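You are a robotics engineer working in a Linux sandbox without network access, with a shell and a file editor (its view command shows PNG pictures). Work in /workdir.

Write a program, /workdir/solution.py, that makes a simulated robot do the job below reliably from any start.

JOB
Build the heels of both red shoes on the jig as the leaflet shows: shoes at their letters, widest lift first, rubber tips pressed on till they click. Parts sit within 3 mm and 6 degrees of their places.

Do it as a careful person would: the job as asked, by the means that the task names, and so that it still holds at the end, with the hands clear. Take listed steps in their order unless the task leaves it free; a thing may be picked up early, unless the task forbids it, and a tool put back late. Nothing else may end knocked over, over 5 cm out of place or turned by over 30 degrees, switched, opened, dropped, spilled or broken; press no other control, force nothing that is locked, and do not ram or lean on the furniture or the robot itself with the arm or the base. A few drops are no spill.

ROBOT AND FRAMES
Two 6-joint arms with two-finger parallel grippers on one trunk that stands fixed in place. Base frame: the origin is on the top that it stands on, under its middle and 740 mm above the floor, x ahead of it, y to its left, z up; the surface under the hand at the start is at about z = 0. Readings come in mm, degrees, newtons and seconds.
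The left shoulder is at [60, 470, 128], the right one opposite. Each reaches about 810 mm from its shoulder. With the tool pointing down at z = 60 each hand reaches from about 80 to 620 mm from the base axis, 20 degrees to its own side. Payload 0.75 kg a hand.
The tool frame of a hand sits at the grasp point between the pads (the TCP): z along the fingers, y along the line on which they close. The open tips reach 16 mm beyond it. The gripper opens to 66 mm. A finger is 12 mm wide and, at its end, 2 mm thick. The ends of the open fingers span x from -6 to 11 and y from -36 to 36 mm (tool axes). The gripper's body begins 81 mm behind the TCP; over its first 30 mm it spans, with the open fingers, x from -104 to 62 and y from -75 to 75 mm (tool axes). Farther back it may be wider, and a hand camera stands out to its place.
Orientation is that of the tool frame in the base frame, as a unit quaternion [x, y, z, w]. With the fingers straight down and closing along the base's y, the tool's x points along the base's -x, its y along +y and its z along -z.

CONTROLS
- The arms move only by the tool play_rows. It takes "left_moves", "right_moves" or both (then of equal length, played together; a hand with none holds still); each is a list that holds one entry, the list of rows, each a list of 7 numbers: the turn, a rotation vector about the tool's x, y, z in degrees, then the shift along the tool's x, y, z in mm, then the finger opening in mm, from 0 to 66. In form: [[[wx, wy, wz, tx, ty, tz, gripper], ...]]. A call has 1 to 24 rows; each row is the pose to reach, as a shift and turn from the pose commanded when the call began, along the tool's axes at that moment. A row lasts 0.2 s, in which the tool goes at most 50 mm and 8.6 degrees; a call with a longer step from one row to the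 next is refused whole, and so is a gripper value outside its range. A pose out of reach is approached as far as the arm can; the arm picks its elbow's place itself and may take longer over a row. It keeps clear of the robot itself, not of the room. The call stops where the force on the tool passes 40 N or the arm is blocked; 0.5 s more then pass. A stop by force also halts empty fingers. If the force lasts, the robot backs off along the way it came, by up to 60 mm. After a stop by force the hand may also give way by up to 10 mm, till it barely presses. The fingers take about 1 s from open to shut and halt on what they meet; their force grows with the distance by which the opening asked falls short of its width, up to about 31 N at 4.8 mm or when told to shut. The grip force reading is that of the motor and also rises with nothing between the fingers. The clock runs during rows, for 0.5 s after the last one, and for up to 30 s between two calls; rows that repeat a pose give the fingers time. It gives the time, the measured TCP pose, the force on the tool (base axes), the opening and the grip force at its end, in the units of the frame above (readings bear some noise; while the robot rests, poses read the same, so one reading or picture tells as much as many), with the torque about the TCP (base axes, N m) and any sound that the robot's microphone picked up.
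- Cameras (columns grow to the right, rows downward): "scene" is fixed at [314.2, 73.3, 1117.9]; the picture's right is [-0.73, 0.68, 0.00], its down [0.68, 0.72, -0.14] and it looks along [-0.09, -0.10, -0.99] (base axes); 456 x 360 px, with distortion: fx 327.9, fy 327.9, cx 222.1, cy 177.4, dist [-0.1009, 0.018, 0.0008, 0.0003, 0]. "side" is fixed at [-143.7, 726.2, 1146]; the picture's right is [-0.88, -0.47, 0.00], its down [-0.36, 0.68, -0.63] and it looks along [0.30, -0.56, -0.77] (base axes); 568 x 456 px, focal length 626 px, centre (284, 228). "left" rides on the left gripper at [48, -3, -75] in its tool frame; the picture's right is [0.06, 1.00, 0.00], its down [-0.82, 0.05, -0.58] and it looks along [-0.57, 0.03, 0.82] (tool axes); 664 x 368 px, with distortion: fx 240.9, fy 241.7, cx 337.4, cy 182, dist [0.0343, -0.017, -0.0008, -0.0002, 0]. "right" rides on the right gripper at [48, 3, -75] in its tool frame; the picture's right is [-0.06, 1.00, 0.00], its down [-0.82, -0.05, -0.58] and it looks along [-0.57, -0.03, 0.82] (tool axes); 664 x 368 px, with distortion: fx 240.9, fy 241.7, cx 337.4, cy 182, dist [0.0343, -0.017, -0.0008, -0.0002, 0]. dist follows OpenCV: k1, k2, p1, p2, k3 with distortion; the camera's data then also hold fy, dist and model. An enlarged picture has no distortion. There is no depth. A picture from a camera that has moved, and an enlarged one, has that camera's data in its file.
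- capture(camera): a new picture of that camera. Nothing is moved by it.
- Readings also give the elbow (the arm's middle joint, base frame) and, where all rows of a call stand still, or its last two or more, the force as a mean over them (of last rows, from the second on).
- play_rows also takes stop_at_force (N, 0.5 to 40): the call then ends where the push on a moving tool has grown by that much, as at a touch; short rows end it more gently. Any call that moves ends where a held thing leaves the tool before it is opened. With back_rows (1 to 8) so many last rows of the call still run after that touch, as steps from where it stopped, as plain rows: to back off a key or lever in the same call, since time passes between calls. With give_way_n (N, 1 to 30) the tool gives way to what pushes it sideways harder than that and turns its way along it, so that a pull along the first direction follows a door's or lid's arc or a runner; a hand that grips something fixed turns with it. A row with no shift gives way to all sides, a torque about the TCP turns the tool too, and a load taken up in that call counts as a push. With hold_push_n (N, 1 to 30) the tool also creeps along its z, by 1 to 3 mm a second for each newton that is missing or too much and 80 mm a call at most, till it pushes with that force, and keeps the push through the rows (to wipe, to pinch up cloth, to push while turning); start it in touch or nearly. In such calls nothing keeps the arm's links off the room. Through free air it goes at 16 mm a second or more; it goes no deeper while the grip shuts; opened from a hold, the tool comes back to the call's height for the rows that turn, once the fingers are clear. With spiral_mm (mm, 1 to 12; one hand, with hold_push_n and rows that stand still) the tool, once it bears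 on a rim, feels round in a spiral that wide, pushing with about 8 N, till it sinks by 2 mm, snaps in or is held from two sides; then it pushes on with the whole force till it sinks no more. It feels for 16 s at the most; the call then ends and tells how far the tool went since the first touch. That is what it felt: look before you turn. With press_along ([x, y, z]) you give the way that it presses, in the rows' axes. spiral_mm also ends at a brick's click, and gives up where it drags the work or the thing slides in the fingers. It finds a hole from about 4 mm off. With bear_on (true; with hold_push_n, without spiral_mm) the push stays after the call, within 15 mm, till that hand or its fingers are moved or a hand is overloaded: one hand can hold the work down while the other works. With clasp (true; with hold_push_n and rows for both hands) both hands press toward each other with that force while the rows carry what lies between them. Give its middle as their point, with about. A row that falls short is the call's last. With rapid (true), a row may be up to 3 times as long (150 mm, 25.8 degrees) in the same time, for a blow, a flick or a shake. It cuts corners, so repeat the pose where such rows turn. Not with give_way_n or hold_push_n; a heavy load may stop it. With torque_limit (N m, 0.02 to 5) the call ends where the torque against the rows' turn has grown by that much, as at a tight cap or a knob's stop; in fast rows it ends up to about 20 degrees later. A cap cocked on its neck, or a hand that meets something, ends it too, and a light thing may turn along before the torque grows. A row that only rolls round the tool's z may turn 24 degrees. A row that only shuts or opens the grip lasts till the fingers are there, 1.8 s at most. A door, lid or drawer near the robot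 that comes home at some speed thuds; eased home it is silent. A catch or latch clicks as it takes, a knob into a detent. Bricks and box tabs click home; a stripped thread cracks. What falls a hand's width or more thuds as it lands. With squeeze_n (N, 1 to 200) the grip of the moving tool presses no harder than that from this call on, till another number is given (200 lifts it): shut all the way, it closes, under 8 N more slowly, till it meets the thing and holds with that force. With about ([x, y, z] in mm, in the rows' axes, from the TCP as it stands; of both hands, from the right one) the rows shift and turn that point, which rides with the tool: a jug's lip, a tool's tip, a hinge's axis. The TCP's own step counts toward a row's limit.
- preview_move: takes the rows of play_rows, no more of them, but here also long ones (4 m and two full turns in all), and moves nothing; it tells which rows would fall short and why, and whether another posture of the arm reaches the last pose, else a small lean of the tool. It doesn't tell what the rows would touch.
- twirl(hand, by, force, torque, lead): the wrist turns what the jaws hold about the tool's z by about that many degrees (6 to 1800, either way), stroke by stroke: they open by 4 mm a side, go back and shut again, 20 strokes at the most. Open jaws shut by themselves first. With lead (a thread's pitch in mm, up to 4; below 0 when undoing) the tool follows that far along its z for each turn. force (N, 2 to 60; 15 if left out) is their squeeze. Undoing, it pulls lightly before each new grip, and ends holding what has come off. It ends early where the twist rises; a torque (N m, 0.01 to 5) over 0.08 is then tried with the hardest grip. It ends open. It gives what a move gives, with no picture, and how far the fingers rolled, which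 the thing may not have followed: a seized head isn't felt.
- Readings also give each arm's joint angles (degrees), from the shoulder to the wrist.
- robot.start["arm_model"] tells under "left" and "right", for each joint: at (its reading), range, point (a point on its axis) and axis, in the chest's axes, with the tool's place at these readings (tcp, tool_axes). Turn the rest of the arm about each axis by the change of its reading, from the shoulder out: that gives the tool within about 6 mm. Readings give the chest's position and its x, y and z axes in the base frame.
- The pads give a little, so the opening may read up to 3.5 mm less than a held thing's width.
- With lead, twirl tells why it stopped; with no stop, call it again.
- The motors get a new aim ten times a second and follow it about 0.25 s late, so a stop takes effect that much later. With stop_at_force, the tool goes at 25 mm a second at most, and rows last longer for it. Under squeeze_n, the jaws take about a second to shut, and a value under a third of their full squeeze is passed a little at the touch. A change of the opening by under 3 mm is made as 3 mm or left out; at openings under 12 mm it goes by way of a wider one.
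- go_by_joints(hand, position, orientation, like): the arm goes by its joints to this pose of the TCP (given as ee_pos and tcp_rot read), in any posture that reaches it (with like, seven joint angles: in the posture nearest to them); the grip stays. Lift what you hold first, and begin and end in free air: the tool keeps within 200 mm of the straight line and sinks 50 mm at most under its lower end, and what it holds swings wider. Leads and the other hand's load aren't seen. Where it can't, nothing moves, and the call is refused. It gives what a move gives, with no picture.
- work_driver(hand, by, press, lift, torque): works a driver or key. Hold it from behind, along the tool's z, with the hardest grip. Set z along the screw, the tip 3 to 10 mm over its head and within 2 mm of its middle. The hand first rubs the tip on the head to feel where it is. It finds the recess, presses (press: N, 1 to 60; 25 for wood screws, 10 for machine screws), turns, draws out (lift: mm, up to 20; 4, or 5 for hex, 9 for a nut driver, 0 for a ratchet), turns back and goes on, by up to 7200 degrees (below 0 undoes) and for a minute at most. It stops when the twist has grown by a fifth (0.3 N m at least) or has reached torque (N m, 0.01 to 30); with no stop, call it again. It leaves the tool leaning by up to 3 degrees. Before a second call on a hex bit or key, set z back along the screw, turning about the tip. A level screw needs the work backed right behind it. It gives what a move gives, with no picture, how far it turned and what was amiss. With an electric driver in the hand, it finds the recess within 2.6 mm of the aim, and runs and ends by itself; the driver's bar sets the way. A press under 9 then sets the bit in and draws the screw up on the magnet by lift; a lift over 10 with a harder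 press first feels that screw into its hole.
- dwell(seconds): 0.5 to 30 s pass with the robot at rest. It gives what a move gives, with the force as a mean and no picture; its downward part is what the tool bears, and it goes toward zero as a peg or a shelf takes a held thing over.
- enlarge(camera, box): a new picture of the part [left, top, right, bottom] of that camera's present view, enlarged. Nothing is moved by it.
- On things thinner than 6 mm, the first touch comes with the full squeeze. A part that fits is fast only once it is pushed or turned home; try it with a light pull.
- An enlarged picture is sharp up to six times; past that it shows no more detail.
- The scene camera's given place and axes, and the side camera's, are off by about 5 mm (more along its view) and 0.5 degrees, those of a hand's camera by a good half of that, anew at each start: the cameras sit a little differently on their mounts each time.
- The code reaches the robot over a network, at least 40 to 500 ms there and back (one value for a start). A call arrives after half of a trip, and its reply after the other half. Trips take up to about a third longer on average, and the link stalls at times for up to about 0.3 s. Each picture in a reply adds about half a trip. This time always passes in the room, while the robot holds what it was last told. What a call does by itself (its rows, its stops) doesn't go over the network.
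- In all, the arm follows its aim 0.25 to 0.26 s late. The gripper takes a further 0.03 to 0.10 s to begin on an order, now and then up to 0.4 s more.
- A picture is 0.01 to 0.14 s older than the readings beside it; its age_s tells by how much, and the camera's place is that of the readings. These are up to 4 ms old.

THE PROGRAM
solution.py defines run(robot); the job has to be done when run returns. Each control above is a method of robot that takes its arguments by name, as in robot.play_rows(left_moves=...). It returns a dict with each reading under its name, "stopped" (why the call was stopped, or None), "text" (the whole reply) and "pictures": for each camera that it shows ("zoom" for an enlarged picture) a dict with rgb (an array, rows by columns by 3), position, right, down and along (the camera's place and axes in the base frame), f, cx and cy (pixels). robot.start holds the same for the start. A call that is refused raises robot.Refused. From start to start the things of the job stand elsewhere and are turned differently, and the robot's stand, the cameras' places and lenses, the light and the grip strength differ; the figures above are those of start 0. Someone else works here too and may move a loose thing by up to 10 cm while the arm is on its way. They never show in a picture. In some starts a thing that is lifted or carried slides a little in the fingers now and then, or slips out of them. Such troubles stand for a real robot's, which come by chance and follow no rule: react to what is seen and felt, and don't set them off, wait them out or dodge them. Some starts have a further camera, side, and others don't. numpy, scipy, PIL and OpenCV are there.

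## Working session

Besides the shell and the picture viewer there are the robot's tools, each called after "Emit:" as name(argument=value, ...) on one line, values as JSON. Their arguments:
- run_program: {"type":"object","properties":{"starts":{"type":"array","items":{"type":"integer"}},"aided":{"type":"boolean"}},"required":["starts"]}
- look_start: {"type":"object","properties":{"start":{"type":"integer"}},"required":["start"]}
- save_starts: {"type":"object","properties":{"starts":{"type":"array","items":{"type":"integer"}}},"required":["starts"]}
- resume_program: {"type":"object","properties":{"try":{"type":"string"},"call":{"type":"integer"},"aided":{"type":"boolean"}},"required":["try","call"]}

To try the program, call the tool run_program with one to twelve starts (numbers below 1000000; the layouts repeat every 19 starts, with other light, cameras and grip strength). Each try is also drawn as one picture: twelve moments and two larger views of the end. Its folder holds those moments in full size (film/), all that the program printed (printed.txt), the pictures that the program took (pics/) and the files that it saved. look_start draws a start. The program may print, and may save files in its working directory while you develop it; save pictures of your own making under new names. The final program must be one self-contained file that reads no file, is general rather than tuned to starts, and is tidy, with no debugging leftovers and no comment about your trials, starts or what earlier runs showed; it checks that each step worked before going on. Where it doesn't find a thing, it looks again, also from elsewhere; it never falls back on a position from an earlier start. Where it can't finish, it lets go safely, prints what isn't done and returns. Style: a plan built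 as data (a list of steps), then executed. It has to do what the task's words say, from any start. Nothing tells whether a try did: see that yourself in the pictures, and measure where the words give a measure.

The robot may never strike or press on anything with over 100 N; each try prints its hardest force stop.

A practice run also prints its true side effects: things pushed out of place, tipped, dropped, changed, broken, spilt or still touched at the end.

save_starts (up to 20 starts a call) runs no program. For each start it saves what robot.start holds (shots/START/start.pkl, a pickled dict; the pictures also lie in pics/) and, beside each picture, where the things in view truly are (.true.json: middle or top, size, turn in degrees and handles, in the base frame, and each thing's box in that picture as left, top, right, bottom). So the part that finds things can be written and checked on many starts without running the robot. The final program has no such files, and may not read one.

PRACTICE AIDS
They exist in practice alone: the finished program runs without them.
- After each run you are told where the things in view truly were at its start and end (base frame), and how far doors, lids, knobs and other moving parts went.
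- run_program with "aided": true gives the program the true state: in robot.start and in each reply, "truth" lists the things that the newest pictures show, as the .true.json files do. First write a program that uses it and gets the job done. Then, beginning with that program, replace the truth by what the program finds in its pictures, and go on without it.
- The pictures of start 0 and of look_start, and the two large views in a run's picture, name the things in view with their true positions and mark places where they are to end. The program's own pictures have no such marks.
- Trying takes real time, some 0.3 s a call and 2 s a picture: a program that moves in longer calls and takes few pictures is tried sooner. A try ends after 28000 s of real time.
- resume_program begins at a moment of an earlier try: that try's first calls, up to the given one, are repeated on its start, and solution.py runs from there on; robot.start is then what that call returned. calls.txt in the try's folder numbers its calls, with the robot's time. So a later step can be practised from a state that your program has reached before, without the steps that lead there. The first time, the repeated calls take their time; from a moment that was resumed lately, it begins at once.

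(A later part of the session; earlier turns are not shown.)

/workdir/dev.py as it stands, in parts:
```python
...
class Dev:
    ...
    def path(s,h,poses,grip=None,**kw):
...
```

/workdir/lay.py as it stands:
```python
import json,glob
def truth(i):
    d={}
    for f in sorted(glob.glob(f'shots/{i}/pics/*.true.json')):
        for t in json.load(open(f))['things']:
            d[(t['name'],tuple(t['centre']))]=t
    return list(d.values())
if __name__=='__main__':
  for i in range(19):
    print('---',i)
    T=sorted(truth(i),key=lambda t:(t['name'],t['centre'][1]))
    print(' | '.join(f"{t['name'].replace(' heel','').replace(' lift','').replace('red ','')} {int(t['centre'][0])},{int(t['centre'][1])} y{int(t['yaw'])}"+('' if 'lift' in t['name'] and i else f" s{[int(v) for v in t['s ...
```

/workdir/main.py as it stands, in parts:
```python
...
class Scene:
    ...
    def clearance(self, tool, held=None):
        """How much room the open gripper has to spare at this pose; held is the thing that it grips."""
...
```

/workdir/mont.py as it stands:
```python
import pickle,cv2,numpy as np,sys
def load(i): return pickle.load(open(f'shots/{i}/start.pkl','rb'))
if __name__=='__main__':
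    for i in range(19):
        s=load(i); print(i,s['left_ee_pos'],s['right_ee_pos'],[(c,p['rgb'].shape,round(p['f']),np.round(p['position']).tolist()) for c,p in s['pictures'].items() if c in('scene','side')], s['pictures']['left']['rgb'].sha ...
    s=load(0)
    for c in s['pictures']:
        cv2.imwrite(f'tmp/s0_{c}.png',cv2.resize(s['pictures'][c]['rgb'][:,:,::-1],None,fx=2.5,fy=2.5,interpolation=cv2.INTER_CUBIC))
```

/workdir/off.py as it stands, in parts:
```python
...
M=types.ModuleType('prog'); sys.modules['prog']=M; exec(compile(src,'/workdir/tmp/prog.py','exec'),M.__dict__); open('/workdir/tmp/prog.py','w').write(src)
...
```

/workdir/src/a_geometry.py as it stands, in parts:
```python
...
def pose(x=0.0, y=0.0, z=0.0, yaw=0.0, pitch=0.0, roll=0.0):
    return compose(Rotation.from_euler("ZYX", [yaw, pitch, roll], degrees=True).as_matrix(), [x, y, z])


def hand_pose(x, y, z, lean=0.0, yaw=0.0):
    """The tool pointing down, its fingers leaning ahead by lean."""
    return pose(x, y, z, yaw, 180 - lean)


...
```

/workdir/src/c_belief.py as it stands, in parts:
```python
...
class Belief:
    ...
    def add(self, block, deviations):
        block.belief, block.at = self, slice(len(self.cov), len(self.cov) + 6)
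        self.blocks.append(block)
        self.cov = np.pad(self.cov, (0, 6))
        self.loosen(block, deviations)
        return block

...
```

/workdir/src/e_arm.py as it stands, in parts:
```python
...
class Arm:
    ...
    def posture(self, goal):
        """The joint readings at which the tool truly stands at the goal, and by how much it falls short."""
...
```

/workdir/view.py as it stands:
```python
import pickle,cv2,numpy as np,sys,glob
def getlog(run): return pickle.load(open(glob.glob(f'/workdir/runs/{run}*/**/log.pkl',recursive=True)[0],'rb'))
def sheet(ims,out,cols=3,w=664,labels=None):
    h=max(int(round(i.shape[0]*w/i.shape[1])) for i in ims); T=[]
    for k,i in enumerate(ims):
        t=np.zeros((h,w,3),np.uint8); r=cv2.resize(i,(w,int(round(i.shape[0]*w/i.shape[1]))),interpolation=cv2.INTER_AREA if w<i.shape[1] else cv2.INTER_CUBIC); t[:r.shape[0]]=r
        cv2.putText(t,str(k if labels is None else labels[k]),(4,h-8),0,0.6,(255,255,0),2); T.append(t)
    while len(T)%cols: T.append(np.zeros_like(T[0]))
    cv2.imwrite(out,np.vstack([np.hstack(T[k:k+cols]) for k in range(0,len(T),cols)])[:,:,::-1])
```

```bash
        self.set_reading(compose(Rotation.from_quat(read["tcp_rot"]).as_matrix(), read["ee_pos"]),
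                         np.array(read["joint angles"])[JOINTS])
        self.width, self.force, self.reply = read["width"], np.array(read["contact_force"]), reply

    def photograph(self):
        data = self.robot.capture(camera=self.side)["pictures"][self.side]
        self.set_reading(self.camera_reading(data) @ inv(self.lens), self.angles)
        return Picture(data, self.camera, self.fingers, self.width)

    def trail(self):
        """How far the joints are behind their command."""
        return np.clip(self.inverse(self.aim, self.angles) - self.angles, -12, 12)

    # ------------------------------------------------------------ moving

    def aim_at(self, angles):
        return self.forward(np.clip(angles + self.lag, *self.limits))[0]

    def play(self, aims, **options):
        """Commands these poses in turn."""
        for first in range(0, len(aims), 24):
            steps = [inv(self.aim) @ aim for aim in aims[first:first + 24]]
            rows = [[*turn_of(step).tolist(), *step[:3, 3].tolist(), self.grip] for step in steps]
            self.note(self.robot.play_rows(**{f"{self.side}_moves": [rows]}, **options))
            self.aim = self.reading if self.reply["stopped"] else self.aim @ steps[-1]
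            if self.load and self.width < 25:
                thing = self.let_go()
                thing.found = False
                raise Setback(f"the {thing.name} is not in the fingers")
            if self.reply["stopped"]:
                raise Setback(f"the {self.side} arm was {self.reply['stopped']}")

    def let_go(self, parent=None):
        thing, self.load = self.load, None
        thing.hand_to(parent)
        return thing

    def route(self, postures, pace):
        """Commands that lead through these postures: straight, or joint by joint where the wrist swings far."""
        aims, last = [self.aim], self.angles
        for angles in postures:
            if abs(angles - last)[3:].max() < 60:
                aims += between(aims[-1], self.aim_at(angles), pace)
            else:
                for part in stages(abs(angles - last).max() / 4):
                    aim = self.aim_at(last + part * (angles - last))
                    short = offset(aims[-1], aim)[2] < 8 and norm((aim - aims[-1])[:3, 3]) < 45
                    aims += [aim] if short else between(aims[-1], aim, pace)
            last = angles
        return aims[1:]

    def move(self, *goals, pace=36.0):
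        """Takes the tool through these true poses."""
        self.play(self.route([self.angles_for(goal) for goal in goals], pace))

    def approach(self, goal, away=UP, via=(), pace=36.0):
        """Brings the tool to the goal from the side away, with its joints' friction taken up."""
        angles = self.angles_for(goal)
        leaving = self.angles_for(pose(*10 * away) @ goal) - angles
        run_up = np.where(leaving * RUN_UP < -0.1 * RUN_UP ** 2, -RUN_UP, RUN_UP)
        aims = self.route([self.angles_for(way) for way in via] + [angles + run_up], pace)
        self.play(aims + [self.aim_at(angles + run_up * part) for part in (1, 0.7, 0.45, 0.25, 0.1, 0, 0)])
        again = abs(angles - self.visited).max() < 3 and (run_up == self.wound).all()
        self.lag += (self.trail() - self.lag) * (0.6 if again else 1)
        self.wound, self.visited = run_up, angles

    def gauge_friction(self):
        """Measures how much command each joint swallows when it turns back."""
        self.approach(self.pose)
        self.play(between(self.aim, self.aim_at(self.angles + 1.5 * self.wound), 15))
        self.slack = np.minimum(abs(self.trail() - self.lag), abs(RUN_UP))

    def advance(self, goal, away=UP, extra=0.0):
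        """Goes on to the goal, pushing by up to extra beyond it; gives how far the tool stays short of it."""
        end = self.aim_at(self.angles_for(goal))
        self.play(between(self.aim, end, 5) + [end])
        while (short := offset(self.pose, goal, away)[1]) > 0.8 and extra > 0:
            push = min(short + 0.3, extra)
            extra -= push
            self.play([pose(*-push * part * away) @ self.aim for part in (0.5, 1, 1)])
        return short

    def rise(self, height, weight=0.0, pace=14.0):
        """Goes straight up, making up for the joints' friction and for a new load of this weight."""
        here = self.pose
        angles = self.angles_for(raised(here, height))
        way = np.sign(self.angles_for(raised(here, 10)) - self.angles_for(here))
        turning = (way * self.wound > 0) & (abs(angles - self.angles) > 0.7)
        extra = np.where(turning, way * self.slack, 0) + weight * SAG
        first = self.aim_at(self.angles + extra)
        self.play(between(self.aim, first, 15) + between(first, self.aim_at(angles + extra), pace))

    def set_grip(self, opening):
        self.grip = opening
        self.play([self.aim])


E
cat > src/f_job.py <<'E'
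# ---------------------------------------------------------------- keeping track of the things

TRAVEL_HEIGHT = 200.0
# How far a held thing may slide between two pictures, in the tool's axes.
SLIDE = np.array([2.0, 5.0, 3.0, 3.0, 0.5, 3.0])
# Roll, pitch and height of the middle with which a shoe may stand, lean or lie.
SHOE_ATTITUDES = [(0, 0, 90), (0, 0, 70), (0, 25, 50), (25, 25, 45), (-25, 25, 45), (30, 0, 60), (-30, 0, 60),
                  (68, 4, 36), (-68, 4, 36), (180, 0, 50)]


class Scene:
    """The things of the job, and the ways in which the arms look for them."""

    def __init__(self, robot):
        self.belief, self.random = Belief(), np.random.default_rng(1)
        self.arms = {side: Arm(robot, side, self.belief) for side in SIDES}
        self.things, self.hand, self.picture = [], hand_points(), None
        self.jig = self.new_thing("jig", jig_shape())
        self.boards = {side: self.new_thing(f"{side} board", board_shape(side)) for side in SIDES}
        self.shoes, self.parts = {}, {}
        for side, sign in SIDES.items():
            shoe = self.shoes[side] = self.new_thing(f"{side} shoe", shoe_shape(side))
            shoe.middle, shoe.place = SHOE_MIDDLE, (self.jig, pose(*np.multiply(SEAT_ON_JIG, [1, sign, 1])))
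            for layer, name in enumerate(PARTS):
                part = self.parts[side, name] = self.new_thing(f"{side} {name}", part_shape(name), False)
                part.place = shoe, pose(z=layer * LAYER)

    def new_thing(self, name, shape, landmark=True):
        self.things.append(self.belief.add(Thing(name, shape, landmark=landmark), np.ones(6)))
        return self.things[-1]

    def stand_of(self, side):
        return self.boards[side], pose(*np.multiply(SEAT_ON_BOARD, [1, SIDES[side], 1]))

    # ------------------------------------------------------------ getting about

    def clearance(self, tool, held=None):
        """How much room the open gripper has to spare at this pose; held is the thing that it grips."""
        points = placed(tool, self.hand)
        room = np.minimum(points[:, 2], (490 - points[:, 0] + 0.5 * points[:, 2]) * 0.9)
        for thing in self.things:
            if thing.found and not isinstance(thing.parent, Arm):
                own = placed(inv(thing.pose), points)
                gap = np.min([(own @ planes[:, :3].T + planes[:, 3]).max(axis=1) for planes in thing.shape.solids], 0)
                room = np.minimum(room, gap + 99 * (thing is held) * (self.hand[:, 2] > -45))
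        return (room - np.minimum(0.12 * (FINGER_REACH - self.hand[:, 2]), 8)).min()

    def travel(self, arm, goal, away=None, pace=36.0):
        """Goes to the goal, by way of the travel height if it is not close by; precisely if away is given."""
        here, via = arm.pose, []
        across, _, turn = offset(here, goal)
        if across > 45 or turn > 25:
            height = TRAVEL_HEIGHT + 60 * (turn > 25 and arm.load in self.shoes.values())
            via = [raised(end, height - end[2, 3]) for end in (here, goal) if end[2, 3] < height - 40]
        if away is None:
            arm.move(*via, goal, pace=pace)
        else:
            arm.approach(goal, away, via, pace)

    def park(self, side):
        self.travel(self.arms[side], hand_pose(290, 330 * SIDES[side], 240))

    # ------------------------------------------------------------ looking

    def look(self, arm, *wanted):
        """Takes a picture and updates the held thing, the landmarks and the wanted things; gives those seen."""
        self.picture, seen = arm.photograph(), []
        if arm.load:
            self.belief.loosen(arm.load, SLIDE, about=inv(arm.load.value))
            seen += [arm.load] * self.see(arm.load, True)
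        elif arm.width > OPEN - 1:
            self.see(arm.fingers, False, self.picture.whole)
        return seen + [thing for thing in self.things if thing is not arm.load
                       and (thing in wanted or thing.found and thing.landmark) and self.see(thing, thing in wanted)]

    def see(self, thing, wanted, mask=None):
        """Fits a thing to the last picture; a wanted one that fits badly is also sought a little way off."""
        sighting = Sighting(self.picture, thing, self.things, mask)
        fit = sighting.attempt(self.random, wanted)
        good = credible(fit) and (fit.colour > 0 if wanted else fit.support > 0.6 + 3 / fit.count)
        if wanted and thing is not self.jig and not (good and fit.support > 0.8):
            cov = self.belief.cov.copy()
            self.belief.loosen(thing, spread(5, 7, 6, 6), about=thing.middle)
            wider = Sighting(self.picture, thing, self.things)
            other = wider.attempt(self.random, True)
            if credible(other) and other.colour > 0 and other.support > (fit.support + 0.1 if good else 0.65):
                sighting, fit, good = wider, other, True
            else:
                self.belief.cov = cov
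        if good:
            sighting.accept(fit)
        return good

    def require(self, arm, *wanted):
        seen = self.look(arm, *wanted)
        for thing in wanted:
            if thing not in seen:
                thing.found = thing is arm.load or thing is self.jig
                raise Setback(f"the {thing.name} is not where it was")

    def spots(self, side, pitch, height, rivals, distance):
        """Poses on a grid over this side of the table, in view and away from the rivals that were found."""
        spots = np.mgrid[100:560:pitch, -120:600:pitch, height:height + 1].reshape(3, -1).T * [1, SIDES[side], 1]
        for rival in rivals:
            if rival.found:
                spots = spots[norm(spots - (rival.pose @ rival.middle)[:3, 3], axis=1) > distance]
        frames = np.tile(np.eye(4), (len(spots), 1, 1))
        frames[:, :3, 3] = spots
        return frames

    def best_coloured(self, thing, frames, count):
        seen = inv(self.picture.camera.pose) @ frames
        scores = np.concatenate([self.picture.colour_score(thing.shape, some)
                                 for some in np.array_split(seen, 1 + len(seen) // 3000)])
        return frames[np.argsort(-scores)[:min(count, np.count_nonzero(scores > 0.03))]]

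    def hunt_part(self, side, part):
        """Searches the last picture for a part on the table, the board, the jig or a sole."""
        frames = list(self.spots(side, 6, 12, self.parts.values(), 25))
        for shoe in self.shoes.values():
            if shoe.found:
                slope = np.gradient(SOLE[:, 3], SOLE[:, 0])
                frames += [shoe.pose @ pose(x, y, np.interp(x, SOLE[:, 0], SOLE[:, 3]),
                                            pitch=-np.interp(x, SOLE[:, 0], slope) / DEG)
                           for x in range(30, 200, 6) for y in range(-30, 31, 6)]
                frames += [shoe.pose @ pose(x, y, z) for x in range(-24, 25, 6) for y in range(-18, 19, 6)
                           for z in (part.place[1][2, 3], PIN_HEIGHT)]
        frames = self.best_coloured(part, np.array(frames), 900)
        frames = np.concatenate([frames @ pose(yaw=yaw) for yaw in range(0, 360, 24)])
        return self.hunt(part, frames, 3.5, spread(1.5, 10, 4, 6), 30)

    def hunt_shoe(self, side, shoe):
        """Searches the last picture for a shoe that may stand, lean or lie anywhere on this side."""
        picture, frames = self.picture, []
        leather = cv2.blur(np.maximum(picture.colour("red"), 0.6 * picture.colour("tan")) * picture.free, (15, 15))
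        for roll, pitch, height in SHOE_ATTITUDES:
            spots = self.spots(side, 12, height, self.shoes.values(), 40)
            likely = leather[picture.cells(picture.project((inv(picture.camera.pose) @ spots)[:, :3, 3]))]
            spots = spots[np.argsort(-likely)[:min(300, np.count_nonzero(likely > 0.15))]]
            frames += [spots @ pose(0, 0, 0, yaw, pitch, roll) @ inv(SHOE_MIDDLE) for yaw in range(0, 360, 15)]
        return self.hunt(shoe, self.best_coloured(shoe, np.concatenate(frames), 3000), 6, spread(9, 7, 7, 10), 70)

    def hunt(self, thing, frames, slack, deviations, least_edges):
        """Tries the most promising of these poses in the last picture, and takes the best fit."""
        if not len(frames):
            return False
        picture, trials = self.picture, []
        scores = picture.score(thing.shape, inv(picture.camera.pose) @ frames, slack, picture.free)
        frames = frames[np.argsort(-scores)]
        while len(frames) and len(trials) < 6:
            seed = frames[0]
            frames = frames[(norm(((frames - seed) @ thing.middle)[:, :3, 3], axis=1) > 4 * slack)
                            | ((frames[:, :3, :3] * seed[:3, :3]).sum(axis=(1, 2)) < 2.3)]
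            thing.suppose(seed, deviations)
            trials.append((Sighting(picture, thing, self.things).attempt(self.random, True), seed))
        trials = [(fit, seed) for fit, seed in trials
                  if credible(fit) and fit.count > least_edges and fit.support > 0.62 and fit.colour > 0.05]
        if trials:
            fit, seed = max(trials, key=lambda trial: merit(trial[0]))
            thing.suppose(seed, deviations)
            Sighting(picture, thing, self.things).accept(fit)
        return thing.found

    def locate(self, side, thing):
        """Looks for a thing whose place is not known: first where it was last, then from other places."""
        arm, sign = self.arms[side], SIDES[side]
        x, y, _ = (thing.pose @ thing.middle)[:3, 3]
        views = [(x - 70, y, 0), (x - 50, y + 70 * sign, 0), (x - 50, y - 70 * sign, 0)] * bool(x > 100)
        views += [(x, sign * y, lean) for x, lean in ((200, 0), (330, 0), (330, -25)) for y in (60, 200, 350)]
        for x, y, lean in views:
            if thing.found:
                return
            self.travel(arm, hand_pose(np.clip(x, 150, 380), sign * np.clip(sign * y, 0, 450), 230, lean))
            self.look(arm)
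            (self.hunt_shoe if thing.landmark else self.hunt_part)(side, thing)
        if not thing.found:
            raise Setback(f"the {thing.name} was not found")

    def survey(self, side):
        arm, sign, board, shoe = self.arms[side], SIDES[side], self.boards[side], self.shoes[side]
        for x, y in ((235, 50), (260, 110), (220, 0), (280, 70)):
            self.travel(arm, hand_pose(x, sign * y, 225, lean=5))
            if not self.jig.found:
                self.jig.suppose(pose(330, 20), np.array([0.1, 0.1, 4, 25, 55, 0.5]))
            if self.jig in self.look(arm, self.jig):
                break
        else:
            raise Setback("the jig was not found")
        for x, y in ((245, 280), (280, 340), (300, 230), (220, 220)):
            self.travel(arm, hand_pose(x, sign * y, 235))
            if not board.found:
                board.suppose(self.jig.pose @ pose(20, sign * 290), np.array([0.1, 0.1, 7, 25, 45, 0.5]))
            if board in self.look(arm, board):
                break
        else:
            raise Setback(f"the {side} board was not found")
        stand = board.pose @ self.stand_of(side)[1]
        self.travel(arm, levelled(stand) @ hand_pose(5, sign * 25, 130))
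        shoe.suppose(stand, spread(3, 5, 12, 4))
        self.look(arm, shoe)
        self.travel(arm, levelled(board.pose) @ hand_pose(-75, sign * 55, 190))
        self.look(arm, board)
        for name in PARTS:
            if not self.parts[side, name].found:
                self.hunt_part(side, self.parts[side, name])
        arm.gauge_friction()


# ---------------------------------------------------------------- the job

SHOE_WEIGHT = 3.3
SPINDLE_DEPTH = 24.0
PRESS_POINT = hand_pose(4.0, 0, LAYER + FINGER_REACH)


def misfit(thing, place=None):
    """How far a thing is from its place: across, in height, and in degrees."""
    base, own = place or thing.place
    return offset(thing.pose, base.pose @ own)


class Job(Scene):
    """The handling of shoes and parts."""

    def line_up(self, arm, goal, wanted, away=UP, across=0.9, turn=1.5, pace=36.0):
        """Brings the tool to goal(), looking and correcting till it is there."""
        for attempt in range(6):
            self.travel(arm, goal(), away, pace)
            self.require(arm, *wanted)
            miss = offset(arm.pose, goal(), away)
            if miss[0] < across + 0.2 * attempt and abs(miss[1]) < 4 and miss[2] < turn + 0.3 * attempt:
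                return
        raise Setback(f"the {arm.side} hand does not come to its place")

    def pick(self, arm, thing, grasp, standoff):
        """Takes a thing at the tool pose grasp(), coming along the fingers."""
        def goal(distance):
            return backed(grasp(), distance) @ inv(arm.fingers.value)

        away = -grasp()[:3, 2]
        arm.grip = OPEN
        self.travel(arm, goal(standoff + 35), away)
        self.belief.loosen(thing, spread(1, 2, 3, 3), about=thing.middle)
        self.require(arm, thing)
        self.line_up(arm, lambda: goal(standoff), [thing], away, across=1.5, turn=2.5)
        arm.advance(goal(0), away, extra=4)
        self.look(arm, thing)
        thing.hand_to(arm)
        arm.load = thing
        arm.set_grip(0)
        self.belief.loosen(self.boards[arm.side], spread(0, 0.5, 1.5, 0))

    def set_down(self, arm, place, hover, rest, pace):
        """Threads the held thing on from hover above its place, and lets it go at rest() above it."""
        thing, (base, own) = arm.load, place

        def goal(height):
            return raised(base.pose @ own, height) @ inv(thing.value)

        self.travel(arm, goal(hover + 15), UP, pace)
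        self.require(arm, thing, *[base] * (base is not self.jig))
        self.line_up(arm, lambda: goal(hover), [thing], pace=pace)
        height = max(hover - 15, rest())
        arm.advance(goal(height), extra=2)
        self.require(arm, thing)
        across, above, _ = misfit(thing, place)
        if across > 3.5 or above > height + 5:
            arm.rise(20)
            raise Setback(f"the {thing.name} did not go on")
        if height > rest() + 1:
            arm.advance(goal(rest()), extra=6)
        arm.let_go(base)
        arm.set_grip(OPEN)
        arm.rise(hover + 30 - max(rest(), 0))
        thing.suppose(own, spread(2, 2, 1.5, 2.5), base)

    # ------------------------------------------------------------ the shoes

    def shoe_grasps(self, side):
        """Ways to take the shoe by its waist, in its frame, the most natural first."""
        choices = [(abs(roll) / 6 + abs(lean - 12) / 12 + about / 120, roll, lean, about)
                   for roll in range(-24, 25, 6) for lean in range(-36, 49, 12) for about in (0, 180)]
        for _, roll, lean, about in sorted(choices):
            yield (pose(58, -3.6 * SIDES[side], 2 + 0.35 * abs(roll), roll=roll)
                   @ hand_pose(0, 0, 0, lean) @ pose(yaw=about))

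    def within_reach(self, arm, tool, away, held):
        """Whether the arm can come in to this tool pose from the side away, clear of everything."""
        poses = [pose(*distance * away) @ tool for distance in (0, 25, 55)]
        return (all(self.clearance(each, held) > 0 for each in poses)
                and all(arm.posture(each)[1] < 1 for each in poses[::2]))

    def shoe_place(self, side, grasp):
        """Where a shoe held this way can go: the jig, or else its stand to be taken anew."""
        for base, own in (self.shoes[side].place, self.stand_of(side)):
            if self.within_reach(self.arms[side], base.pose @ own @ grasp, UP, self.shoes[side]):
                return base, own
        return None

    def choose_grasp(self, side):
        arm, shoe = self.arms[side], self.shoes[side]
        for grasp in self.shoe_grasps(side):
            tool = shoe.pose @ grasp
            if self.within_reach(arm, tool, -tool[:3, 2], shoe) and self.shoe_place(side, grasp):
                return grasp
        raise Setback(f"the {shoe.name} lies where the hand cannot take it")

    def mount_shoe(self, side):
        arm, shoe = self.arms[side], self.shoes[side]
        if not arm.load:
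            self.locate(side, shoe)
            grasp = self.choose_grasp(side)
            self.pick(arm, shoe, lambda: shoe.pose @ grasp, 32)
            arm.rise(70, SHOE_WEIGHT)
            self.belief.loosen(self.boards[side], spread(0, 1.5, 4, 0))
            self.belief.loosen(arm.flex, FLEX)
        self.require(arm, shoe)
        place = self.shoe_place(side, inv(shoe.value)) or shoe.place
        self.set_down(arm, place, SPINDLE_DEPTH + 7, lambda: -1, 20)

    def check_shoe(self, side):
        arm, shoe = self.arms[side], self.shoes[side]
        self.travel(arm, levelled(shoe.pose) @ hand_pose(-5, 20 * SIDES[side], 85))
        self.require(arm, shoe)
        across, above, turn = misfit(shoe)
        if across > 3.5 or abs(above) > 3.5 or turn > 3.5:
            raise Setback(f"the {shoe.name} does not sit on the jig")

    # ------------------------------------------------------------ the lifts and tips

    def add_part(self, side, name):
        arm, part = self.arms[side], self.parts[side, name]
        seat = part.place[1][2, 3]
        if not arm.load:
            self.locate(side, part)
            grasp = hand_pose(10, 0, FINGER_REACH - (0 if name == TIP else 2.5))
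            self.pick(arm, part, lambda: (levelled(part.pose) if tilt(part.pose) < 8 else part.pose) @ grasp, 17)
            arm.rise(35)
        self.require(arm, part)

        def rest():
            """The height at which the fingertips still clear the layer below."""
            tips = placed(inv(part.value), np.array([(x, 0, FINGER_REACH) for x in (-2, 8)]))
            return max(0, -tips[:, 2].min()) + 0.5

        self.set_down(arm, part.place, PIN_HEIGHT + 5 - seat, rest, 36)

    def check_part(self, side, name):
        arm, part = self.arms[side], self.parts[side, name]
        self.require(arm, self.shoes[side], part)
        across, above, turn = misfit(part)
        if across > 2.5 or not -2.5 < above < (7 if name == TIP else 2.5) or turn > 6:
            raise Setback(f"the {part.name} does not sit on the pins")

    def press_tip(self, side):
        arm, shoe, tip = self.arms[side], self.shoes[side], self.parts[side, TIP]

        def goal(height):
            return shoe.pose @ pose(z=tip.value[2, 3] + height) @ PRESS_POINT @ inv(arm.fingers.value)

        arm.set_grip(0)
        self.line_up(arm, lambda: goal(8), [])
        arm.advance(goal(-3), extra=3)
        arm.play([arm.aim] * 20, hold_push_n=28)
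        arm.move(goal(35))
        arm.set_grip(OPEN)
        self.belief.loosen(tip, spread(1.5, 1.5, 1, 3))

    def check_tip(self, side):
        self.require(self.arms[side], self.shoes[side], self.parts[side, TIP])

    # ------------------------------------------------------------ after a setback

    def back_off(self, side):
        """Frees the hand, and trusts the arm's calibration a little less."""
        arm = self.arms[side]
        self.belief.loosen(arm.flex, FLEX)
        if not arm.load:
            arm.set_grip(OPEN)
            if arm.pose[2, 3] < TRAVEL_HEIGHT - 40:
                arm.move(backed(arm.pose, 35))


Step = namedtuple("Step", "text action check subject")

PLAN = ([Step(f"clear the {side} hand", Job.park, None, (side,)) for side in SIDES]
        + [Step(f"find the things on the {side}", Job.survey, None, (side,)) for side in reversed(SIDES)]
        + [Step(f"set the {side} shoe on the jig", Job.mount_shoe, Job.check_shoe, (side,)) for side in SIDES]
        + [Step(f"put the {name} on the {side} shoe", Job.add_part, Job.check_part, (side, name))
           for name in PARTS for side in SIDES]
        + [Step(f"press the {side} tip home", Job.press_tip, Job.check_tip, (side,)) for side in SIDES]
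        + [Step(f"clear the {side} hand", Job.park, None, (side,)) for side in SIDES])
ATTEMPTS = 6


def carry_out(job, step):
    """Works at a step till its check passes; gives None, or what kept it from being done."""
    side, trouble = step.subject[0], None
    for _ in range(ATTEMPTS):
        try:
            if trouble:
                job.back_off(side)
            for other, arm in job.arms.items():
                if other != side and abs(arm.pose[1, 3]) < 250:
                    job.park(other)
            step.action(job, *step.subject)
            if step.check:
                step.check(job, *step.subject)
            return None
        except Setback as setback:
            trouble = setback
    return trouble


def run(robot):
    job = Job(robot)
    for step in PLAN:
        trouble = carry_out(job, step)
        if trouble:
            print("not done:", step.text, "-", trouble)
            return
E
python - <<'E'
from ed import *
sub('''def _(f, s, aims, grip=None, **o):
    r = f(s, aims, grip, **o); y = s.reply
    _say(''','''def _(f, s, aims, **o):
  try: return f(s, aims, **o)
  finally:
    y = s.reply
    _say(''')
sub("""if 'sound' in k or 'hear' in k]); return r""","""if 'sound' in k or 'hear' in k])""")
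sub("""@_wrap(Arm, 'lower')
def _(f, s, goal, *a, **k):
    r = f(s, goal, *a, **k); _say(' == lower %.1f' % r""","""@_wrap(Setback, '__init__')
def _(f, s, t):
    f(s, t); _say('SETBACK', t, 'call', len(_D['log'])); _D.setdefault('sb', []).append(t[:70])
@_wrap(Job, 'choose_grasp')
def _(f, s, side):
    r = f(s, side); _say(' == grasp', _p(r @ pose(pitch=180))); return r
@_wrap(Arm, 'advance')
def _(f, s, goal, *a, **k):
    r = f(s, goal, *a, **k); _say(' == advance %.1f' % r""")
sub("""        _say('STEP', st.text, 'call', len(_D['log'])); r = st.action(*a)
        if _D['stop'] and _D['stop'] in st.text: raise KeyboardInterrupt
        return r""","""        if _D['stop'] and _D['stop'] in st.text: raise KeyboardInterrupt
        _say('STEP', st.text, 'call', len(_D['log'])); return st.action(*a)""")
E
python mk.py dev; cat > t14.py <<'E'
from off import *
import time
quiet(); F=pickle.load(open('tmp/fallen.pkl','rb'))
for s in (2,17,5):
    O=Off(f'013_start{s}'); j=O.job; print(len(j.hand))
    G,jig,tj=F[s]; T={t['name']:t for t in O.start['truth']}
    j.jig.suppose(tj,np.ones(6)); j.jig.found=True
    b={2:(368,-191,-2),17:(337,-310,1),5:(372,-190,3)}[s]; j.boards['right'].suppose(M.pose(b[0],b[1],0,b[2]),np.ones(6)); j.boards['right'].found=True
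    sh=j.shoes['right']; sh.suppose(tj@M.inv(jig)@G,np.ones(6)); sh.found=True; arm=j.arms['right']
    c=T['left red shoe']['centre']; j.shoes['left'].suppose(M.pose(c[0]-83,c[1],96),np.ones(6)); j.shoes['left'].found=True
    t=time.time(); k=0
    for g in j.shoe_grasps('right'):
        tool=sh.pose@g; away=-tool[:3,2]
        cl=[j.clearance(M.pose(*d*away)@tool,sh) for d in (0,25,55)]
        if min(cl)>-3:
            ik=[arm.posture(M.pose(*d*away)@tool) for d in (0,55)]
            if ik[0][1]>3: continue
            pl=j.shoe_place('right',g)
            print(s,M._p(g@M.pose(pitch=180)),np.array(cl),ik[0][0],round(ik[1][1],1),pl and pl[0].name); k+=1
            if k>7: break
    print(time.time()-t)
E
python t14.py
```

```text
2418
4.606958627700806
2418
4.186038017272949
2418
5 [58.   3.6  2. ] ypr[  0. -12.   0.] [ 7.5 25.  51.6] [45.9 19.6 99.3 31.6 61.2 28.4] 0.0 jig
5 [58.   3.6  4.1] ypr[  1.3 -11.9  -6.1] [10.7 33.4 46.9] [47.5 21.2 94.9 25.4 66.  32.6] 0.0 jig
5 [58.   3.6  2. ] ypr[  0. -24.   0.] [ 7.5 21.7 48.2] [ 50.   14.1 106.1  23.9  48.1  36.2] 0.0 jig
5 [58.   3.6  4.1] ypr[ -1.3 -11.9   6.1] [ 7.6 24.2 44.6] [ 44.   18.  103.3  38.4  57.6  23.4] 0.0 jig
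5 [58.   3.6  2. ] ypr[180.  12.   0.] [ 9.2 26.6 48.6] [  45.9   19.5   99.4   31.5   61.1 -151.5] 0.0 jig
5 [58.   3.6  6.2] ypr[  2.5 -11.7 -12.3] [15.8 31.5 44.4] [49.2 23.1 90.4 19.9 71.1 35.9] 0.0 right board
5 [58.   3.6  4.1] ypr[  2.7 -23.9  -6.6] [ 7.7 26.3 45.6] [ 51.5  15.7 102.   17.4  53.5  40. ] 0.0 jig
5 [58.   3.6  2. ] ypr[  0. -36.   0.] [-0.8 19.5 31.8] [ 55.2  10.3 111.9  10.2  36.2  50.8] 0.0 jig
1.0141441822052002
```

```bash
cd /workdir && cat > t15.py <<'E'
exec(open('t14.py').read().split("    t=time.time()")[0].replace('(2,17,5)','(2,17)')+'''
    for roll in (-12,-18,-24,-30,-36):
      for lean in (-36,-24,-12,0,12,24):
        g=M.pose(58,3.6,2+.35*abs(roll),roll=roll)@M.hand_pose(0,0,0,lean); tool=sh.pose@g; away=-tool[:3,2]; o=[]
        for about in (0,180):
          tl=tool@M.pose(yaw=about)
          cl=[j.clearance(M.pose(*d*away)@tl,sh) for d in (0,25,55)]
          ik=[arm.posture(M.pose(*d*away)@tl) for d in (0,55)]
          o.append('%s ik %.0f %.0f %s'%(np.round(cl).astype(int),ik[0][1],ik[1][1],np.round(ik[0][0]).astype(int) if ik[0][1]<1 else ''))
        print(s,roll,lean,*o)
''')
E
python t15.py | sed 's/  */ /g'
```

```text
2418
2 -12 -36 [-14 -5 7] ik 0 0 [ 81 41 87 -67 79 -119] [-18 -6 8] ik 0 0 [ 81 41 87 -67 79 61]
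2 -12 -24 [-13 -9 -4] ik 0 0 [ 79 45 75 -57 88 -128] [-12 -9 -3] ik 0 0 [ 79 45 74 -57 89 52]
2 -12 -12 [-13 -8 -5] ik 0 0 [ 77 52 60 -49 100 -135] [-12 -9 -5] ik 0 0 [ 77 52 60 -49 100 45]
2 -12 0 [-12 -9 -4] ik 0 10 [ 75 60 42 -44 113 -142] [-12 -9 -4] ik 0 10 [ 75 61 42 -44 114 38]
2 -12 12 [-13 -9 -1] ik 4 19 [-14 -8 -1] ik 5 19 
2 -12 24 [-12 -1 4] ik 23 31 [-12 -13 -13] ik 23 31 
2 -18 -36 [-11 -5 8] ik 0 0 [ 80 38 89 -65 75 -117] [-17 -6 10] ik 0 0 [ 80 38 89 -65 75 63]
2 -18 -24 [-9 -7 1] ik 0 0 [ 79 42 77 -54 84 -126] [-9 -7 1] ik 0 0 [ 79 42 77 -54 84 54]
2 -18 -12 [-9 -7 1] ik 0 0 [ 77 48 63 -46 95 -134] [-10 -8 0] ik 0 0 [ 77 48 63 -46 95 46]
2 -18 0 [-9 -8 1] ik 0 2 [ 74 57 46 -40 109 -140] [-9 -7 1] ik 0 2 [ 74 57 46 -40 109 40]
2 -18 12 [-11 -6 3] ik 2 15 [-11 -7 3] ik 2 15 
2 -18 24 [-11 -1 13] ik 17 27 [-13 -11 -10] ik 17 26 
2 -24 -36 [-10 -3 8] ik 0 0 [ 80 35 91 -63 70 -115] [-15 -3 10] ik 0 0 [ 80 36 91 -63 70 65]
2 -24 -24 [-11 -4 7] ik 0 0 [ 78 39 79 -51 79 -125] [-10 -5 8] ik 0 0 [ 78 40 79 -51 79 55]
2 -24 -12 [-10 -6 7] ik 0 0 [ 76 45 66 -42 91 -133] [-9 -5 7] ik 0 0 [ 76 45 66 -42 91 47]
2 -24 0 [-9 -5 8] ik 0 0 [ 73 53 50 -35 104 -139] [-10 -5 8] ik 0 0 [ 73 53 50 -35 104 41]
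2 -24 12 [-10 -3 10] ik 0 12 [ 70 66 25 -31 122 -146] [-10 -3 9] ik 0 12 [ 70 66 25 -31 123 34]
2 -24 24 [-10 0 14] ik 11 25 [-15 -8 -7] ik 11 23 
2 -30 -36 [-10 2 14] ik 0 0 [ 79 33 93 -61 66 -113] [-14 -1 13] ik 0 0 [ 79 33 93 -61 66 67]
2 -30 -24 [-8 1 12] ik 0 0 [ 77 37 82 -48 74 -124] [-7 1 13] ik 0 0 [ 77 37 82 -48 74 56]
2 -30 -12 [-9 1 12] ik 0 0 [ 75 42 69 -38 86 -133] [-9 1 13] ik 0 0 [ 75 42 69 -38 86 47]
2 -30 0 [-8 1 14] ik 0 0 [ 72 49 54 -31 99 -139] [-8 1 14] ik 0 0 [ 72 49 54 -31 99 41]
2 -30 12 [-8 3 15] ik 0 8 [ 69 60 33 -26 116 -144] [-8 3 15] ik 0 8 [ 69 60 33 -26 116 36]
2 -30 24 [-6 5 18] ik 8 21 [-15 -9 -7] ik 8 21 
2 -36 -36 [-10 6 18] ik 0 0 [ 78 30 95 -59 61 -111] [-14 -2 17] ik 0 0 [ 78 30 95 -59 61 69]
2 -36 -24 [-3 5 16] ik 0 0 [ 76 34 84 -45 69 -124] [-4 5 17] ik 0 0 [ 76 34 84 -45 69 56]
2 -36 -12 [-4 5 17] ik 0 0 [ 73 39 72 -35 81 -133] [-3 5 17] ik 0 0 [ 73 39 72 -35 81 47]
2 -36 0 [-2 6 18] ik 0 0 [ 71 46 58 -27 94 -139] [-2 6 18] ik 0 0 [ 71 46 58 -27 94 41]
2 -36 12 [-3 8 19] ik 0 5 [ 68 56 40 -21 111 -143] [-3 8 19] ik 0 5 [ 68 56 39 -21 111 37]
2 -36 24 [ 0 10 19] ik 11 20 [-16 -6 2] ik 11 20 
2418
17 -12 -36 [-11 -2 14] ik 0 0 [ 84 32 107 -62 83 -99] [-18 -1 16] ik 0 0 [ 84 32 107 -62 83 81]
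17 -12 -24 [-11 -2 11] ik 0 0 [ 82 33 98 -52 88 -107] [-11 -1 11] ik 0 0 [ 82 33 98 -52 88 73]
17 -12 -12 [-13 -6 4] ik 0 0 [ 78 36 90 -43 94 -113] [-12 -7 7] ik 0 0 [ 78 36 90 -43 94 67]
17 -12 0 [-13 -6 -3] ik 0 0 [ 74 40 81 -35 101 -117] [-13 -5 -1] ik 0 0 [ 74 40 81 -35 101 63]
17 -12 12 [-13 -6 -4] ik 0 0 [ 71 43 73 -27 109 -120] [-13 -7 -4] ik 0 0 [ 71 43 73 -27 109 60]
17 -12 24 [-13 -5 -1] ik 0 5 [ 67 48 65 -20 117 -120] [-13 -5 -3] ik 0 5 [ 67 48 65 -20 117 60]
17 -18 -36 [-10 1 15] ik 0 0 [ 84 29 109 -62 79 -97] [-17 1 16] ik 0 0 [ 84 29 109 -62 79 83]
17 -18 -24 [-8 0 14] ik 0 0 [ 81 30 101 -51 83 -105] [-8 2 15] ik 0 0 [ 81 30 101 -51 83 75]
17 -18 -12 [-8 -5 5] ik 0 0 [ 78 33 93 -41 89 -112] [-7 -5 9] ik 0 0 [ 78 33 93 -41 89 68]
17 -18 0 [-8 -4 1] ik 0 0 [ 74 36 84 -33 96 -117] [-8 -6 2] ik 0 0 [ 74 36 84 -33 96 63]
17 -18 12 [-8 -4 1] ik 0 0 [ 70 40 76 -25 104 -121] [-9 -6 1] ik 0 0 [ 70 40 76 -25 104 59]
17 -18 24 [-8 -4 2] ik 0 1 [ 66 45 68 -17 112 -122] [-9 -5 1] ik 0 1 [ 66 45 68 -17 112 58]
17 -24 -36 [-10 4 14] ik 0 0 [ 84 26 111 -62 74 -94] [-15 1 15] ik 0 0 [ 84 26 111 -61 74 86]
17 -24 -24 [-7 1 15] ik 0 0 [ 80 27 103 -50 78 -104] [-7 4 19] ik 0 0 [ 80 27 103 -50 78 76]
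17 -24 -12 [-6 -5 7] ik 0 0 [ 77 29 95 -39 84 -112] [-6 -3 11] ik 0 0 [ 77 29 95 -39 84 68]
17 -24 0 [-8 -3 6] ik 0 0 [ 73 33 87 -30 91 -118] [-7 -3 6] ik 0 0 [ 73 33 87 -30 91 62]
17 -24 12 [-9 -3 6] ik 0 0 [ 69 37 79 -22 99 -122] [-8 -4 6] ik 0 0 [ 69 37 79 -22 99 58]
17 -24 24 [-9 -3 6] ik 0 0 [ 65 41 71 -14 108 -124] [-8 -4 6] ik 0 0 [ 65 41 71 -14 108 56]
17 -30 -36 [-10 5 17] ik 0 0 [ 83 23 114 -61 69 -91] [-14 -1 17] ik 0 0 [ 83 23 114 -61 69 88]
17 -30 -24 [-5 2 16] ik 0 0 [ 80 24 106 -49 72 -103] [-6 4 20] ik 0 0 [ 80 24 106 -49 72 77]
17 -30 -12 [-7 0 13] ik 0 0 [ 76 26 98 -37 78 -112] [-7 -1 13] ik 0 0 [ 76 26 98 -37 78 68]
17 -30 0 [-7 -2 12] ik 0 0 [ 72 29 90 -28 86 -119] [-7 -2 12] ik 0 0 [ 72 29 90 -28 86 61]
17 -30 12 [-6 -3 12] ik 0 0 [ 68 33 82 -19 94 -124] [-6 -3 13] ik 0 0 [ 68 33 82 -19 94 56]
17 -30 24 [-6 -3 10] ik 0 0 [ 64 38 74 -12 103 -127] [-6 -3 11] ik 0 0 [ 64 38 74 -12 103 53]
17 -36 -36 [-10 7 20] ik 0 0 [ 82 20 116 -62 64 -89] [-14 -2 17] ik 0 0 [ 82 20 116 -62 64 91]
17 -36 -24 [-4 3 17] ik 0 0 [ 79 20 109 -48 67 -102] [-4 6 21] ik 0 0 [ 79 20 109 -48 67 78]
17 -36 -12 [-6 3 17] ik 0 0 [ 75 23 101 -36 72 -112] [-6 1 17] ik 0 0 [ 75 23 101 -35 73 68]
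17 -36 0 [-6 1 18] ik 0 0 [ 71 26 93 -25 80 -120] [-5 1 18] ik 0 0 [ 71 26 93 -25 80 60]
17 -36 12 [-6 0 18] ik 0 0 [ 67 30 85 -17 89 -126] [-7 0 19] ik 0 0 [ 67 30 85 -16 89 54]
17 -36 24 [-6 0 16] ik 0 0 [ 63 35 77 -9 98 -129] [-6 0 17] ik 0 0 [63 35 77 -9 98 51]
```

```bash
cd /workdir && cat > t16.py <<'E'
from mont import load
from view import sheet
import numpy as np,cv2
ims=[]
for i in (0,1,2,4,7,9,12,15):
    p=load(i)['pictures']['scene']; R=np.array([p['right'],p['down'],p['along']])
    xs,ys=np.mgrid[700:-200:-3.,750:-750:-3.]; P=(np.stack([xs,ys,0*xs],-1)-p['position'])@R.T
    u=cv2.projectPoints(P.reshape(-1,3),np.zeros(3),np.zeros(3),np.array([[p['f'],0,p['cx']-.5],[0,p.get('fy',p['f']),p['cy']-.5],[0,0,1]]),np.array(p.get('dist',[0]*5),float))[0].reshape(xs.shape+(2,)).astype(np.float32)
    im=cv2.remap(p['rgb'],u[...,0],u[...,1],1)
    for x in (0,100,200): cv2.line(im,(0,(700-x)//3),(600,(700-x)//3),(255,255,0),1)
    for y in (-400,-200,0,200,400): cv2.line(im,((750-y)//3,160),((750-y)//3,300),(255,255,0),1)
    ims.append(im)
sheet(ims,'tmp/a.png',4,480,[0,1,2,4,7,9,12,15])
E
python t16.py; python - <<'E'
import sys; sys.path.insert(0,'/workdir')
import os; os.chdir('/workdir')
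from lay import truth
S=set()
for i in range(19):
    for t in truth(i):
        if not any(k in t['name'] for k in ('heel','shoe','leaflet')): S.add((t['name'],round(t['centre'][0],-1),round(t['centre'][1],-1)))
print(sorted(S))
E
```

```text
[('cork filler', 420.0, 700.0), ('duster', 260.0, 500.0)]
```

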